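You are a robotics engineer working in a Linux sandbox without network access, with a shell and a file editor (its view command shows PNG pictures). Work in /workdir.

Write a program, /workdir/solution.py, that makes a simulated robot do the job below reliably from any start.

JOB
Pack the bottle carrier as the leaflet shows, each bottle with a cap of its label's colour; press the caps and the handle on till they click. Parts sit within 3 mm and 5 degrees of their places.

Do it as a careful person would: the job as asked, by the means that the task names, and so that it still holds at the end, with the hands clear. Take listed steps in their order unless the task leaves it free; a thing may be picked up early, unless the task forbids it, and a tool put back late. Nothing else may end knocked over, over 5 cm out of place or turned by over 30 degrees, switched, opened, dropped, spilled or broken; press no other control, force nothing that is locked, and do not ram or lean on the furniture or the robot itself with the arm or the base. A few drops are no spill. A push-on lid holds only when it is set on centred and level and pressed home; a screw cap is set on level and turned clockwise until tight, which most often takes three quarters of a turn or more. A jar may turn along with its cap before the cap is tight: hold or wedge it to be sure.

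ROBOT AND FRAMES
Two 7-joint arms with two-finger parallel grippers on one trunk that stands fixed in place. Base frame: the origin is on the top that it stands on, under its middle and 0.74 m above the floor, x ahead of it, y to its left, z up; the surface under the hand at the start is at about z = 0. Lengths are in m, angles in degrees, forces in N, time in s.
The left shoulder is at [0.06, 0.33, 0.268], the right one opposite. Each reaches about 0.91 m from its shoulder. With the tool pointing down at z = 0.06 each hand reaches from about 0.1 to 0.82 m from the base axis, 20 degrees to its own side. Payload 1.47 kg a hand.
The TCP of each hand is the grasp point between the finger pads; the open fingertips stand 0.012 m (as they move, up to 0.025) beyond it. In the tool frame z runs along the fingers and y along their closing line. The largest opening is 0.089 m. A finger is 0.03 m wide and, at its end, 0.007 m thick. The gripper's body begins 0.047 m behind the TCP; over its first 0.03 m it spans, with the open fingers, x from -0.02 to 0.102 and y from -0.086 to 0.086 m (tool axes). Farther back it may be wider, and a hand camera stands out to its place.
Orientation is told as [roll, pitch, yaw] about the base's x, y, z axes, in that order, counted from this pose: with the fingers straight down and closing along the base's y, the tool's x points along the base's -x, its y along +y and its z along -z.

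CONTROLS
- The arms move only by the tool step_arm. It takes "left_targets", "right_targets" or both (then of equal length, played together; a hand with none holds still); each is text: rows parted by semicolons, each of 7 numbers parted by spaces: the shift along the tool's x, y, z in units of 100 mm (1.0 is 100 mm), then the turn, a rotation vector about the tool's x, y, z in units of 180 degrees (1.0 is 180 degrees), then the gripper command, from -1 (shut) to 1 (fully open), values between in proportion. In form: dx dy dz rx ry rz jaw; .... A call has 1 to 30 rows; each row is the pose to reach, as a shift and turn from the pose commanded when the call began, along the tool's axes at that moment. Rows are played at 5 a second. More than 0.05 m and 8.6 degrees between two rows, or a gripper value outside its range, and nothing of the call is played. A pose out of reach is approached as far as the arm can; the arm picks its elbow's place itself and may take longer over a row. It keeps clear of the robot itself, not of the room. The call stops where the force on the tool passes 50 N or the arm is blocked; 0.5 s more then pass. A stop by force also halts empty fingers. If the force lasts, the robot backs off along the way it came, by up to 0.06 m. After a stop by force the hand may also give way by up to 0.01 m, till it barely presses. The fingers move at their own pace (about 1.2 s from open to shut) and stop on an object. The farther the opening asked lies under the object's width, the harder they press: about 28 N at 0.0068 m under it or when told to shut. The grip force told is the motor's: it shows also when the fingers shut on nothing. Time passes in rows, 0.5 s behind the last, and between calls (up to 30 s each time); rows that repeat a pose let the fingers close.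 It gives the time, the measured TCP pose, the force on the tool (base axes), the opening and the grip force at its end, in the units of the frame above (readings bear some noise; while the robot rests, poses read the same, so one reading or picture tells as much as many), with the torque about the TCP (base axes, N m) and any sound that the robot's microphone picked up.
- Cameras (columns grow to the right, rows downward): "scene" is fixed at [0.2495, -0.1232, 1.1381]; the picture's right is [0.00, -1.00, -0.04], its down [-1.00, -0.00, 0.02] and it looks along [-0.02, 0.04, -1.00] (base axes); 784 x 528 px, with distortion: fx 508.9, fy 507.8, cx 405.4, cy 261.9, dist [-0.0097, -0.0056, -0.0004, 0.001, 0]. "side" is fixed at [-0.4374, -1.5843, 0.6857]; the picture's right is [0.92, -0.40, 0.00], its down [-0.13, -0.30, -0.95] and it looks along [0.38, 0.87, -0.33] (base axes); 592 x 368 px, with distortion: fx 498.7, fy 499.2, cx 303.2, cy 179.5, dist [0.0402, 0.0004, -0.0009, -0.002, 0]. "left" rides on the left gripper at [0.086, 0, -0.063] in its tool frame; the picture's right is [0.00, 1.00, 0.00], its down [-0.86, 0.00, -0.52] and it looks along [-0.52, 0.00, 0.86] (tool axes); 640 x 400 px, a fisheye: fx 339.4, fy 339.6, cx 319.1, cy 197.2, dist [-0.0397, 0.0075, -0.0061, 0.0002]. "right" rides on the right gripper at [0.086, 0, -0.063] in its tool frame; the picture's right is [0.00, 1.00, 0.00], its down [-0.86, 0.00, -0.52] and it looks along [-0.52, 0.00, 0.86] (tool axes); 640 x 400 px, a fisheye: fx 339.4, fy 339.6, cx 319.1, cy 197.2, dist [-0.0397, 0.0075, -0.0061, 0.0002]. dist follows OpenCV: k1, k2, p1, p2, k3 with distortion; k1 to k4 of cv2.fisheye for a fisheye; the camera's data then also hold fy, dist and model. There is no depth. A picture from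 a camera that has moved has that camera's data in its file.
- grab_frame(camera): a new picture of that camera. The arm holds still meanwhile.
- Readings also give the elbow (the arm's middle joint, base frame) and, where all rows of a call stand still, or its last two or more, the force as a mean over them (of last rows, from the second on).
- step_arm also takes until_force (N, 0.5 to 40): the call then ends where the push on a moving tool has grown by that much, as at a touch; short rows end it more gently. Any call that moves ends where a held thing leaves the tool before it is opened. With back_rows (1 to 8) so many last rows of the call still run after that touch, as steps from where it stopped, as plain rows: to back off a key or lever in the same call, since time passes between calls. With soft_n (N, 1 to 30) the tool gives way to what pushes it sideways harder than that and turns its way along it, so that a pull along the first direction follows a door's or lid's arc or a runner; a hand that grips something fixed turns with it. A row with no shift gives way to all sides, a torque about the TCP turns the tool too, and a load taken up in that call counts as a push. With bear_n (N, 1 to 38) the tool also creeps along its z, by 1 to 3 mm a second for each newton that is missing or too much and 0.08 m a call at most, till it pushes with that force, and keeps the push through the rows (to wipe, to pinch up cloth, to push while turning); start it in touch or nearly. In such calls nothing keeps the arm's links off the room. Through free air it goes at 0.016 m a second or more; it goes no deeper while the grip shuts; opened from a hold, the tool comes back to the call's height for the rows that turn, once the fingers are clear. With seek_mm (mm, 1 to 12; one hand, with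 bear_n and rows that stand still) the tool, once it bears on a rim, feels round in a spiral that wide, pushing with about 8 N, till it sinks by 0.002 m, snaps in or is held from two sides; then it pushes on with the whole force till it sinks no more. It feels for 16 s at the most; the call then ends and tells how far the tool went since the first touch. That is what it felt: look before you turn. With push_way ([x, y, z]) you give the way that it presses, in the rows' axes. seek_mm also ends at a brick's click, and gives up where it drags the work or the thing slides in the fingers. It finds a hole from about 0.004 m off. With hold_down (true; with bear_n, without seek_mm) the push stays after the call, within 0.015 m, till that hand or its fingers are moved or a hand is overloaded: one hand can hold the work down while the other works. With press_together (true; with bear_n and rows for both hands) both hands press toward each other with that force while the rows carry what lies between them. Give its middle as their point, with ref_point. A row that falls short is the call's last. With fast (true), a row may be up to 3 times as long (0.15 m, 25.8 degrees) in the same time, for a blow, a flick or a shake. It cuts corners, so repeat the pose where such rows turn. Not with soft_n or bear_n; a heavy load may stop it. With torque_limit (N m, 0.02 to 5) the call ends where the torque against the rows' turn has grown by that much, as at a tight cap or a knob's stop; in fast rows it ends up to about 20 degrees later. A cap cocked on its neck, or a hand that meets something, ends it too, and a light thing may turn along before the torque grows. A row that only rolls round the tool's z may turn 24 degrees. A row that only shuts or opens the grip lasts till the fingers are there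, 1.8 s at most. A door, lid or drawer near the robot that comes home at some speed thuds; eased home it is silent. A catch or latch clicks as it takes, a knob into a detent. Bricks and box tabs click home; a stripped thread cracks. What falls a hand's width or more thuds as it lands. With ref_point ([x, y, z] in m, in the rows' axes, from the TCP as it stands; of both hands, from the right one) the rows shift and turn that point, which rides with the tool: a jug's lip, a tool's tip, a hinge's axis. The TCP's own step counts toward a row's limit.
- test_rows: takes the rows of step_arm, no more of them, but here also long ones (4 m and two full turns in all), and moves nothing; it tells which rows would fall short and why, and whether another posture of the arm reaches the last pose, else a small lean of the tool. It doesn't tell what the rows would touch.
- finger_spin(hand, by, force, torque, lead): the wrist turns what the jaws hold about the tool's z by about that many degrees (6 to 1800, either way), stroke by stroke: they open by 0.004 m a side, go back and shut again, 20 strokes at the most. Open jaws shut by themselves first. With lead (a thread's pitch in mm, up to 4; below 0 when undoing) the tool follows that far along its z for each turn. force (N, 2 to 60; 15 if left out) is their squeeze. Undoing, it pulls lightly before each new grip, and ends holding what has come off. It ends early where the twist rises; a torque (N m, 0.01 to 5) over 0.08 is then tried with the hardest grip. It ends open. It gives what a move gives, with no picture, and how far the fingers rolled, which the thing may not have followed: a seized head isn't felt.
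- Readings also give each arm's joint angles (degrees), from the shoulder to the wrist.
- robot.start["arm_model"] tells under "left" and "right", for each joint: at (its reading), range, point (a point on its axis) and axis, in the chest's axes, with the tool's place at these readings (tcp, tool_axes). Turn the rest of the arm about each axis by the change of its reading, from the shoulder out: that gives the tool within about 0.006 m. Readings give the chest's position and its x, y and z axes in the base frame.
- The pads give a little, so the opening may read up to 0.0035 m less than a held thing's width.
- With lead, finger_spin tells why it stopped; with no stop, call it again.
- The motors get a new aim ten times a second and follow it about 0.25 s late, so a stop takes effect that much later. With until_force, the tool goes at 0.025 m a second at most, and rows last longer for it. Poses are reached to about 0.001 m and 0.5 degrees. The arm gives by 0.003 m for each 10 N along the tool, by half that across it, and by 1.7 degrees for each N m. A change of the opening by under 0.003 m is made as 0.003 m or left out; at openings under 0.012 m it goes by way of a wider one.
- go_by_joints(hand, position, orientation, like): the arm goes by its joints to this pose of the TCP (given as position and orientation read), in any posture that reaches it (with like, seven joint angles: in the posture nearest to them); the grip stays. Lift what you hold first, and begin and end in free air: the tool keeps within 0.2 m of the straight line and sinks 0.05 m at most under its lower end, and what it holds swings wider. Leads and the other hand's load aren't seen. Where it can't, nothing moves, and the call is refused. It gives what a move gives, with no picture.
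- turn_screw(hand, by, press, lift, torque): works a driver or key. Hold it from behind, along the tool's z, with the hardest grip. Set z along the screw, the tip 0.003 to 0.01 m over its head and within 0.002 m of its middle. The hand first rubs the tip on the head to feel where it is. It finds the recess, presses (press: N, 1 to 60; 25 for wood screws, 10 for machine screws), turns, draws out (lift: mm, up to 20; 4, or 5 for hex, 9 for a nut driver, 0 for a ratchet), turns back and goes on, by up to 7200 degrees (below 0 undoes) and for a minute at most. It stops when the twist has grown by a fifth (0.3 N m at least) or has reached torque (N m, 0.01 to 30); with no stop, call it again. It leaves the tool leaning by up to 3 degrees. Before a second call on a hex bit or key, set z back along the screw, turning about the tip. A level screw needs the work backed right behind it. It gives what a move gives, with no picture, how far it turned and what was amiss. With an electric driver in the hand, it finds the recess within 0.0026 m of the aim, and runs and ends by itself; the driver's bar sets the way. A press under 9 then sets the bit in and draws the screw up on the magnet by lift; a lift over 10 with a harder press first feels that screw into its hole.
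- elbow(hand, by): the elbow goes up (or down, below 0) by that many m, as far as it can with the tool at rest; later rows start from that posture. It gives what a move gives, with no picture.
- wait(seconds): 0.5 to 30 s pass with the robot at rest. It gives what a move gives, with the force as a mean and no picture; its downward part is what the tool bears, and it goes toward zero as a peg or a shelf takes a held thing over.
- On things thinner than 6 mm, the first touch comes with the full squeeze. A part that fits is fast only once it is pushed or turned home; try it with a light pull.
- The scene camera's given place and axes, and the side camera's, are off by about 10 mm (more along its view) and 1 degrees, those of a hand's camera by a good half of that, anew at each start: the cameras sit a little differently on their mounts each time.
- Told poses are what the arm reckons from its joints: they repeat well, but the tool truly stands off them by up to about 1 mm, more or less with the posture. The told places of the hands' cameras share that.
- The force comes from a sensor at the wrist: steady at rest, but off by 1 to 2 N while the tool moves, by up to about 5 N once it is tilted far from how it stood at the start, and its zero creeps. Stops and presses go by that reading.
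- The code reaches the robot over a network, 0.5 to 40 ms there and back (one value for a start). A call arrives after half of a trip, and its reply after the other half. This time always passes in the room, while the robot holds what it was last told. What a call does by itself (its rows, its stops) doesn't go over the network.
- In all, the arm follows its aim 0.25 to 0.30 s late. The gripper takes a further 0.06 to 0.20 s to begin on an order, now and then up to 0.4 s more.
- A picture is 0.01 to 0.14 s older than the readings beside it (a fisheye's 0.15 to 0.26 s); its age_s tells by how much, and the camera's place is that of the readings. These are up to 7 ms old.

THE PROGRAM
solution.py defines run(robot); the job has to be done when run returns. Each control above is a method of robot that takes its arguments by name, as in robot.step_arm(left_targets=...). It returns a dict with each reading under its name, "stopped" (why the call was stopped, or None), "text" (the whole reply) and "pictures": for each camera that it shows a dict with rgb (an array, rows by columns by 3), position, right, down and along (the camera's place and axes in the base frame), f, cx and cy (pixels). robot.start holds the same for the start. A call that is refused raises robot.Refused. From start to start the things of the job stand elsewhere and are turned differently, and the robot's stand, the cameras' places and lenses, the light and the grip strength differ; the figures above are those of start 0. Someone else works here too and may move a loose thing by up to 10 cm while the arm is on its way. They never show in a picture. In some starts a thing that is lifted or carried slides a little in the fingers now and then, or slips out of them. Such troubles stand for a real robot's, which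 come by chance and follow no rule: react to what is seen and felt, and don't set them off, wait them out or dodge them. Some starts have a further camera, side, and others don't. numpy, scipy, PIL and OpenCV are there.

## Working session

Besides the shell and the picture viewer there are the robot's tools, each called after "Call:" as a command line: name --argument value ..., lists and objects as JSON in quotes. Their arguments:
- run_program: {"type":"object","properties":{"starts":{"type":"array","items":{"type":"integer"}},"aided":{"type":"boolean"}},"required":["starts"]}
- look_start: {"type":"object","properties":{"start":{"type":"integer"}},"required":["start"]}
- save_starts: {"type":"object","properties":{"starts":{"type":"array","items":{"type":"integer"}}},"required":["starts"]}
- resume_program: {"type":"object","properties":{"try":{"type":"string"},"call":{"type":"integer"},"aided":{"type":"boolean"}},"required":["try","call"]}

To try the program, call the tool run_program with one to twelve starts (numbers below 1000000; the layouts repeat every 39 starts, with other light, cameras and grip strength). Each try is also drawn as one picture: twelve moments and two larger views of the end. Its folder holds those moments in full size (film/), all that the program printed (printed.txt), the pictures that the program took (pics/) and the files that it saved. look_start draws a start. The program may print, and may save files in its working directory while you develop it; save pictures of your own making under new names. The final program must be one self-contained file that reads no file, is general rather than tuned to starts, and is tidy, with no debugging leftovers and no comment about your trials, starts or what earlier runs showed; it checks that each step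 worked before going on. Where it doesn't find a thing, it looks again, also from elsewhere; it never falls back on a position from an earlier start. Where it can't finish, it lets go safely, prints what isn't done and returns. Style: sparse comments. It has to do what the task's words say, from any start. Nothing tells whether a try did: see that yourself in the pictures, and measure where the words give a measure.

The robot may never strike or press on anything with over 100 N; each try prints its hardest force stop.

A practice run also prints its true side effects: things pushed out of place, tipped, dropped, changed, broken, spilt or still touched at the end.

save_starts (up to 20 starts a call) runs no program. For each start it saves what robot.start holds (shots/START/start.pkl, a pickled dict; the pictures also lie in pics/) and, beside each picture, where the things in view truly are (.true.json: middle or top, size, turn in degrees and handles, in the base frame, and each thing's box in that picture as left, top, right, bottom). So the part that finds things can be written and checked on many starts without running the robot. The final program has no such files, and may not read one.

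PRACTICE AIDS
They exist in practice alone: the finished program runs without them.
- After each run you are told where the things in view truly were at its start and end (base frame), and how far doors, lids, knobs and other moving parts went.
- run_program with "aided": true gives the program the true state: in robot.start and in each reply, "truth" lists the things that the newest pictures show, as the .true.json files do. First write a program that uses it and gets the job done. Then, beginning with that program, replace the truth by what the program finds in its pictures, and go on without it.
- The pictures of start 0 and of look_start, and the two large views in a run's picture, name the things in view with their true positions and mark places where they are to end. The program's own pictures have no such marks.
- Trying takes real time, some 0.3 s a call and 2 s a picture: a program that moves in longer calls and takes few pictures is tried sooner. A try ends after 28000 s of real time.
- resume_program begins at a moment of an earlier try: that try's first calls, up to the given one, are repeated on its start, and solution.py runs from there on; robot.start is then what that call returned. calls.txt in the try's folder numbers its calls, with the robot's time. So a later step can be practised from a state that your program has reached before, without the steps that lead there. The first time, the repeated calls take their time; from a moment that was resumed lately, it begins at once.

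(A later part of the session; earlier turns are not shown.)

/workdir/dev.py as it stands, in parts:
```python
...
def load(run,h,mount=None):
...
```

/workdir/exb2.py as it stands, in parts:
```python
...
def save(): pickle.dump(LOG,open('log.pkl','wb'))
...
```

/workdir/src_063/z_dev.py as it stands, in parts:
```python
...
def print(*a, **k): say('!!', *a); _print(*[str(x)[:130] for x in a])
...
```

View /workdir/runs/063_start150/film.png

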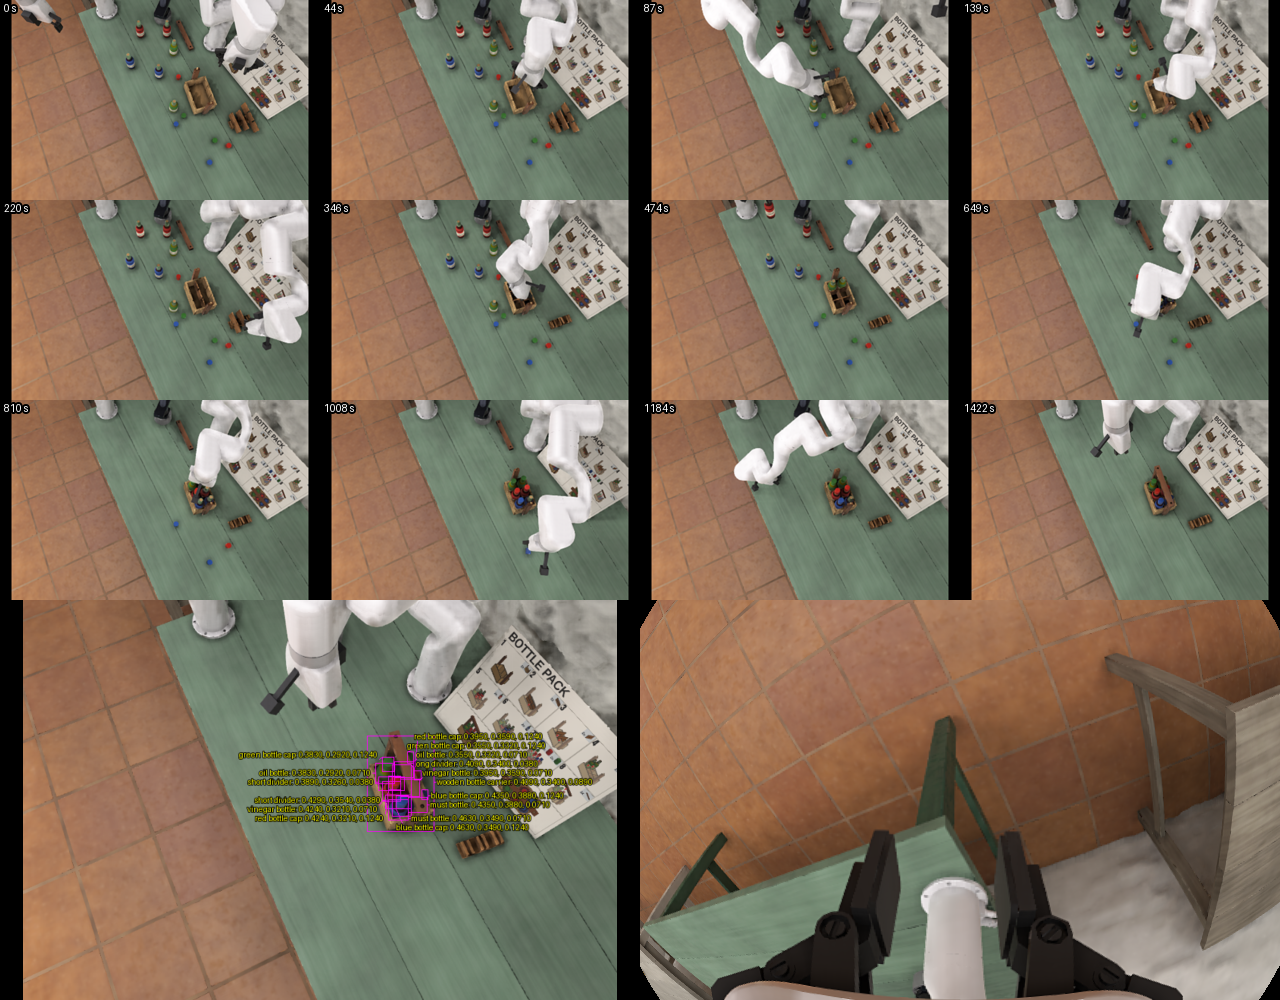

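```bash
cd /workdir; sed -n 1,3p runs/063_start150/calls.txt | cut -c1-300; grep -c . runs/063_start150/calls.txt; grep -n -i "stop\|snap\|click" runs/063_start150/calls.txt | head -5 | cut -c1-200; ls runs/063_start150/pics | head -4; ls runs/063_start150/pics | tail -n 30 | tr '\n' ' '; python -c "
from PIL import Image; print(Image.open('runs/063_start150/film/11_1422s.png').size)"
```

```text
1 1.1 s wait
2 1.1 s grab_frame
3 2.1 s wait
851
000_left.json
000_left.png
000_right.json
000_right.png
744_left.json 744_left.png 761_left.json 761_left.png 771_left.json 771_left.png 785_left.json 785_left.png 793_left.json 793_left.png 798_left.json 798_left.png 809_left.json 809_left.png 813_left.json 813_left.png 847_right.json 847_right.png 851_right.json 851_right.png 862_right.json 862_right.png 876_left.json 876_left.png 881_left.json 881_left.png 892_left.json 892_left.png 896_left.json 896_left.png (640, 400)
```

```bash
cd /workdir; python - <<'E'
import glob,numpy as np
from PIL import Image,ImageDraw
S=[110,112,113,114,115,116,117,118,119,120,121,150]
W=Image.new('RGB',(1280,960))
for i,s in enumerate(S):
    f=sorted(glob.glob(f'runs/063_start{s}/film/*.png'))[-1]
    im=Image.open(f).convert('RGB'); a=np.asarray(im).astype(int)
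    big=np.asarray(Image.open(f'runs/063_start{s}/film.png').convert('RGB')).astype(int)[600:1000,:640]
    m=(big[...,0]>220)&(big[...,2]>220)&(big[...,1]<60); v,u=np.nonzero(m)
    cx,cy=(u.min()+u.max())/2,(v.min()+v.max())/2
    c=im.crop((int(cx-64),int(cy-64),int(cx+64),int(cy+64))).resize((320,320),Image.LANCZOS)
    ImageDraw.Draw(c).text((4,4),str(s),fill='yellow'); W.paste(c,(i%4*320,i//4*320))
W.save('v/a.png')
E
sed -n 640,790p runs/063_start150/calls.txt | awk '{printf "%s:%s:%s ", $1,$2,substr($4,1,4)}'
```

```text
640:1009.3:step 641:1010.3:wait 642:1010.4:grab 643:1010.7:test 644:1012.6:step 645:1013.4:step 646:1020.3:step 647:1021.1:step 648:1023.1:step 649:1024.6:step 650:1054.6:test 651:1054.7:test 652:1056.6:step 653:1057.6:wait 654:1057.6:grab 655:1058.0:test 656:1060.0:step 657:1060.7:step 658:1067.7:step 659:1068.4:step 660:1070.4:step 661:1072.0:step 662:1102.1:test 663:1102.1:test 664:1104.0:step 665:1105.0:wait 666:1105.1:grab 667:1105.4:test 668:1109.2:step 669:1110.0:step 670:1116.9:step 671:1117.6:step 672:1119.4:step 673:1120.1:step 674:1121.5:step 675:1123.2:step 676:1123.9:step 677:1124.0:test 678:1130.5:step 679:1131.5:step 680:1132.5:wait 681:1132.5:grab 682:1137.9:test 683:1137.9:test 684:1143.1:step 685:1144.1:wait 686:1144.1:grab 687:1144.4:test 688:1147.1:step 689:1148.3:elbo 690:1149.1:step 691:1156.1:step 692:1156.8:step 693:1158.5:step 694:1159.3:step 695:1160.6:step 696:1162.3:step 697:1164.7:test 698:1166.4:step 699:1167.9:step 700:1169.3:step 701:1171.0:step 702:1172.0:wait 703:1172.0:grab 704:1180.5:step 705:1182.8:step 706:1184.0:step 707:1185.5:step 708:1191.7:test 709:1191.7:test 710:1193.6:step 711:1194.7:wait 712:1194.7:grab 713:1195.0:test 714:1197.8:step 715:1199.6:elbo 716:1200.3:step 717:1207.3:step 718:1208.0:step 719:1210.2:step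 720:1211.0:step 721:1212.3:step 722:1214.7:step 723:1216.5:test 724:1221.6:step 725:1222.6:wait 726:1222.6:grab 727:1231.0:step 728:1233.2:step 729:1234.4:step 730:1236.7:step 731:1240.8:test 732:1244.0:step 733:1245.0:wait 734:1245.0:grab 735:1246.8:step 736:1253.9:step 737:1254.9:wait 738:1254.9:grab 739:1255.7:step 740:1257.3:step 741:1258.6:step 742:1260.5:step 743:1260.9:test 744:1262.2:step 745:1263.6:step 746:1265.7:step 747:1267.6:step 748:1268.7:wait 749:1268.7:grab 750:1269.8:step 751:1272.1:step 752:1273.2:wait 753:1273.2:grab 754:1274.5:step 755:1275.2:step 756:1277.2:step 757:1278.9:step 758:1281.4:step 759:1282.6:step 760:1283.7:step 761:1284.0:test 762:1286.0:step 763:1286.7:step 764:1290.1:step 765:1293.6:step 766:1294.6:step 767:1296.3:test 768:1296.3:test 769:1298.3:step 770:1299.4:step 771:1300.5:step 772:1300.7:test 773:1300.8:test 774:1300.8:test 775:1300.9:test 776:1300.9:test 777:1301.1:test 778:1301.4:test 779:1305.9:step 780:1306.8:elbo 781:1309.7:step 782:1312.7:step 783:1315.0:step 784:1315.9:step 785:1316.9:wait 786:1316.9:grab 787:1318.2:step 788:1325.1:step 789:1326.1:wait 790:1326.1:grab 
```

View /workdir/v/a.png

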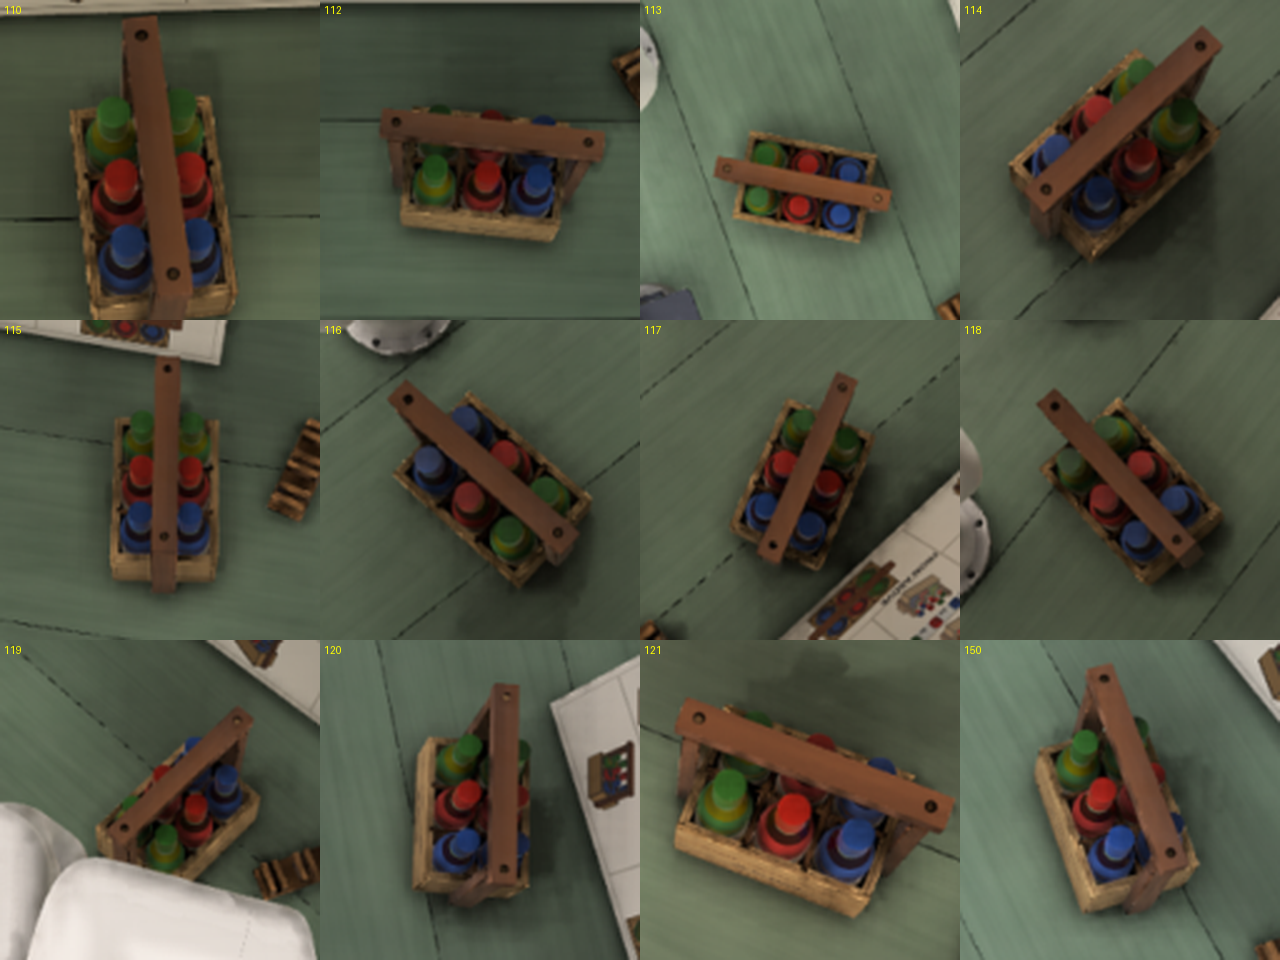

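```bash
cd /workdir; cat runs/063_start150/printed.txt | cut -c1-140; python - <<'E'
import glob,json,numpy as np
from PIL import Image,ImageDraw
fs=sorted(glob.glob('runs/063_start150/pics/*.png'))
calls=[l.split() for l in open('runs/063_start150/calls.txt') if 'grab' in l]
fs=[f for f in fs if not f.split('/')[-1].startswith('000')]
print(len(fs),len(calls))
sel=[(c,f) for c,f in zip(calls,fs) if 640<int(c[0])<760]
W=Image.new('RGB',(1280,200*4))
for i,(c,f) in enumerate(sel[:16]):
    d=json.load(open(f[:-3]+'json'))
    print(c[0],c[1],f.split('/')[-1],np.round(d['position'],3),np.round(d['along'],2))
    im=Image.open(f).convert('RGB').resize((320,200),Image.LANCZOS); ImageDraw.Draw(im).text((4,4),c[0],fill='yellow'); W.paste(im,(i%4*320,i//4*200))
W.save('v/a.png')
E
```

```text
blue cap: the left arm stopped in row 6 (left hand): the held thing left the tool; the commanded pose is now the measured one
The blue cap fell
blue cap: the left arm stopped in row 5 (left hand): the held thing left the tool; the commanded pose is now the measured one
The blue cap fell
blue cap: the left arm stopped in row 6 (left hand): the arm was blocked (hand on something outside); the commanded pose is now the measured
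blue cap: the left arm stopped in row 6 (left hand): the arm was blocked (hand on something outside); the commanded pose is now the measured
blue cap: the left arm stopped in row 6 (left hand): the held thing left the tool; the commanded pose is now the measured one
The blue cap fell
The carrier is packed.
96 96
642 1010.4 698_left.png [0.749 0.495 0.3  ] [-0.49 -0.18 -0.85]
654 1057.6 710_left.png [0.749 0.496 0.298] [-0.49 -0.18 -0.85]
666 1105.1 723_left.png [0.748 0.495 0.301] [-0.48 -0.18 -0.86]
681 1132.5 739_left.png [0.554 0.558 0.4  ] [ 0.4  -0.34 -0.86]
686 1144.1 744_left.png [0.73  0.479 0.3  ] [-0.18 -0.06 -0.98]
703 1172.0 761_left.png [ 0.498 -0.06   0.242] [-0.76  0.44 -0.48]
712 1194.7 771_left.png [ 0.474 -0.066  0.3  ] [-0.4   0.33 -0.85]
726 1222.6 785_left.png [ 0.369 -0.104  0.242] [ 0.44  0.76 -0.48]
734 1245.0 793_left.png [ 0.524 -0.095  0.28 ] [-0.47  0.47 -0.75]
738 1254.9 798_left.png [ 0.503 -0.077  0.12 ] [-0.46  0.47 -0.75]
749 1268.7 809_left.png [0.531 0.375 0.28 ] [-0.65  0.1  -0.75]
753 1273.2 813_left.png [0.531 0.374 0.236] [-0.65  0.1  -0.75]
```

View /workdir/v/a.png

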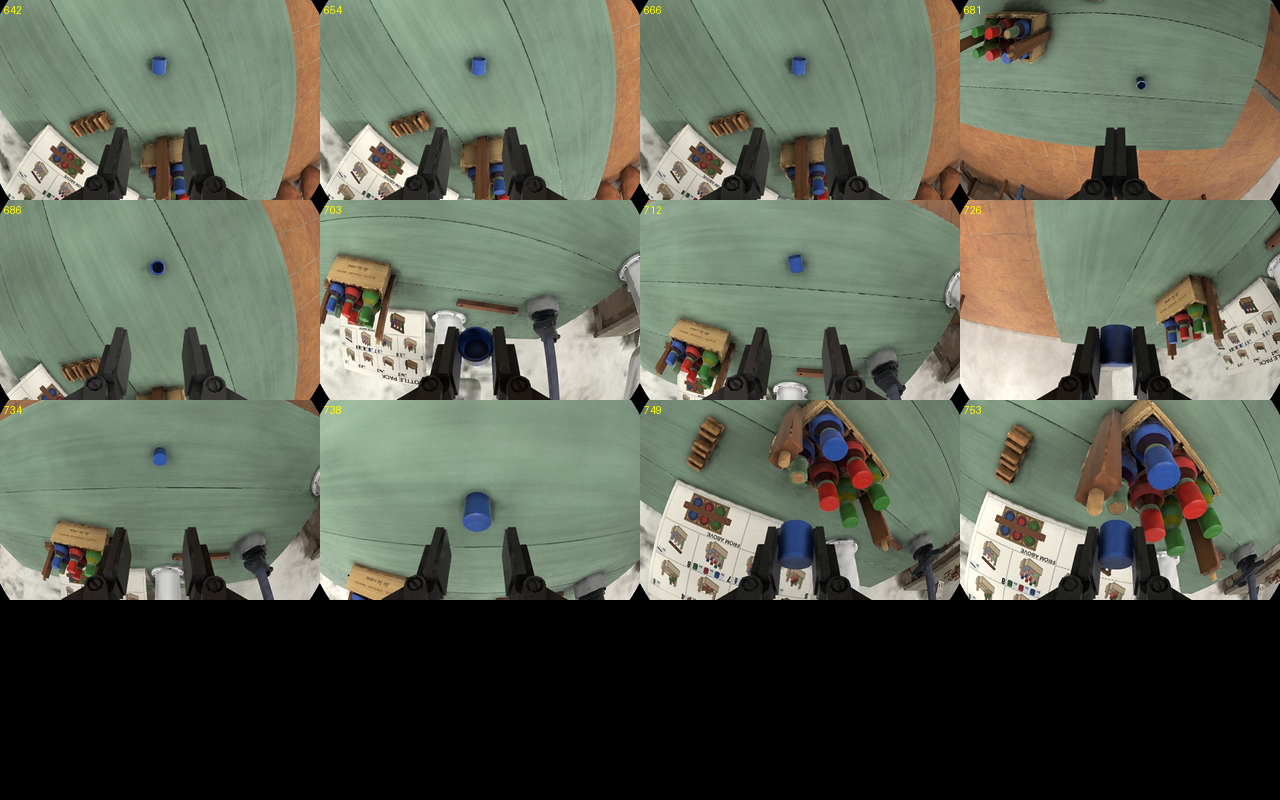

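```bash
cd /workdir; python - <<'E'
import numpy as np
D={110:((333,66,6),[(333,66),(358,68),(309,63)],[(379,94),(385,47),(336,42),(332,89),(287,37),(283,85)]),
112:((268,-24,84),[(269,-24),(271,0),(266,-49)],[(299,21),(249,26),(244,-23),(293,-27),(288,-76),(240,-70)]),
113:((242,92,-32),[(242,91),(221,104),(262,79)],[(188,96),(212,139),(255,112),(228,70),(297,85),(270,44)]),
114:((296,-101,-90),[(296,-101),(296,-125),(296,-76)],[(320,-51),(271,-52),(270,-101),(321,-100),(321,-149),(271,-150)]),
115:((272,82,8),[(273,82),(296,85),(248,78)],[(317,112),(323,63),(269,105),(276,58),(228,51),(222,99)]),
116:((292,279,9),[(293,279),(316,283),(268,275)],[(336,311),(344,264),(288,303),(297,255),(249,247),(240,295)]),
117:((335,-139,115),[(335,-139),(325,-117),(346,-161)],[(293,-104),(337,-84),(358,-129),(314,-149),(335,-193),(379,-173)]),
118:((203,-160,-10),[(203,-160),(179,-156),(227,-165)],[(151,-176),(159,-128),(208,-136),(199,-184),(255,-144),(246,-193)]),
119:((298,-258,179),[(298,-258),(322,-259),(273,-258)],[(249,-234),(249,-283),(298,-282),(299,-233),(346,-283),(347,-235)]),
120:((394,280,77),[(394,280),(400,304),(389,257)],[(430,321),(382,334),(417,275),(371,286),(407,227),(360,237)]),
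121:((311,-90,-88),[(311,-90),(312,-115),(311,-66)],[(334,-42),(285,-42),(337,-91),(287,-92),(338,-138),(288,-141)]),
150:((409,340,36),[(409,340),(429,354),(389,326)],[(355,332),(383,292),(395,359),(424,321),(463,349),(435,388)])}
for s,((x,y,a),dv,bt) in D.items():
    c,n=np.cos(np.radians(a)),np.sin(np.radians(a)); R=np.array([[c,-n],[n,c]])
    off=lambda P,N:np.linalg.norm(((np.array(P)-(x,y))@R)[:,None]-np.array(N),axis=2).min(1).max()
    print(s,'dividers %.1f'%off(dv,[(0,0),(24.5,0),(-24.5,0)]),'bottles %.1f'%off(bt,[(i,j) for i in(-49,0,49) for j in(-24.5,24.5)]))
E
sed -n 1,22p solution.py; grep -n "open(\|pickle\|truth\|import \|print(" solution.py | cut -c1-140; grep -n -i "start [0-9]\|run [0-9]\|earlier\|trial run\|debug\|todo" solution.py; cmp solution.py runs/063_start150/solution.py && echo "solution.py is the tried file"
```

```text
110 dividers 0.8 bottles 2.1
112 dividers 1.0 bottles 1.9
113 dividers 1.0 bottles 1.9
114 dividers 0.5 bottles 1.5
115 dividers 1.0 bottles 2.0
116 dividers 1.0 bottles 1.6
117 dividers 0.7 bottles 1.7
118 dividers 0.8 bottles 1.1
119 dividers 0.8 bottles 1.4
120 dividers 1.0 bottles 1.7
121 dividers 1.0 bottles 2.4
150 dividers 0.4 bottles 1.0
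"""Packs the bottle carrier: dividers, bottles, caps and handle, in the leaflet's order."""
import collections
import contextlib
import copy
import functools
import heapq
import itertools

import cv2
import numpy as np
from scipy.spatial.transform import Rotation

HANDS = ("left", "right")
DOWN = np.diag([-1.0, 1.0, -1.0])
EX, EY, EZ = np.eye(3)


# ---------------------------------------------------------------- poses

def unit(v):
    return v / (np.linalg.norm(v, axis=-1, keepdims=True) + 1e-12)

2:import collections
3:import contextlib
4:import copy
5:import functools
6:import heapq
7:import itertools
9:import cv2
10:import numpy as np
11:from scipy.spatial.transform import Rotation
2202:                print(f"The {self.fallen} fell")
2239:                print(f"{name}: {trouble}")
2251:                print(trouble)
2262:            print(f"Stopped: {reason}")
2264:        print("Not done: " + ", ".join(map(str, steps)) if steps else "The carrier is packed.")
solution.py is the tried file
```

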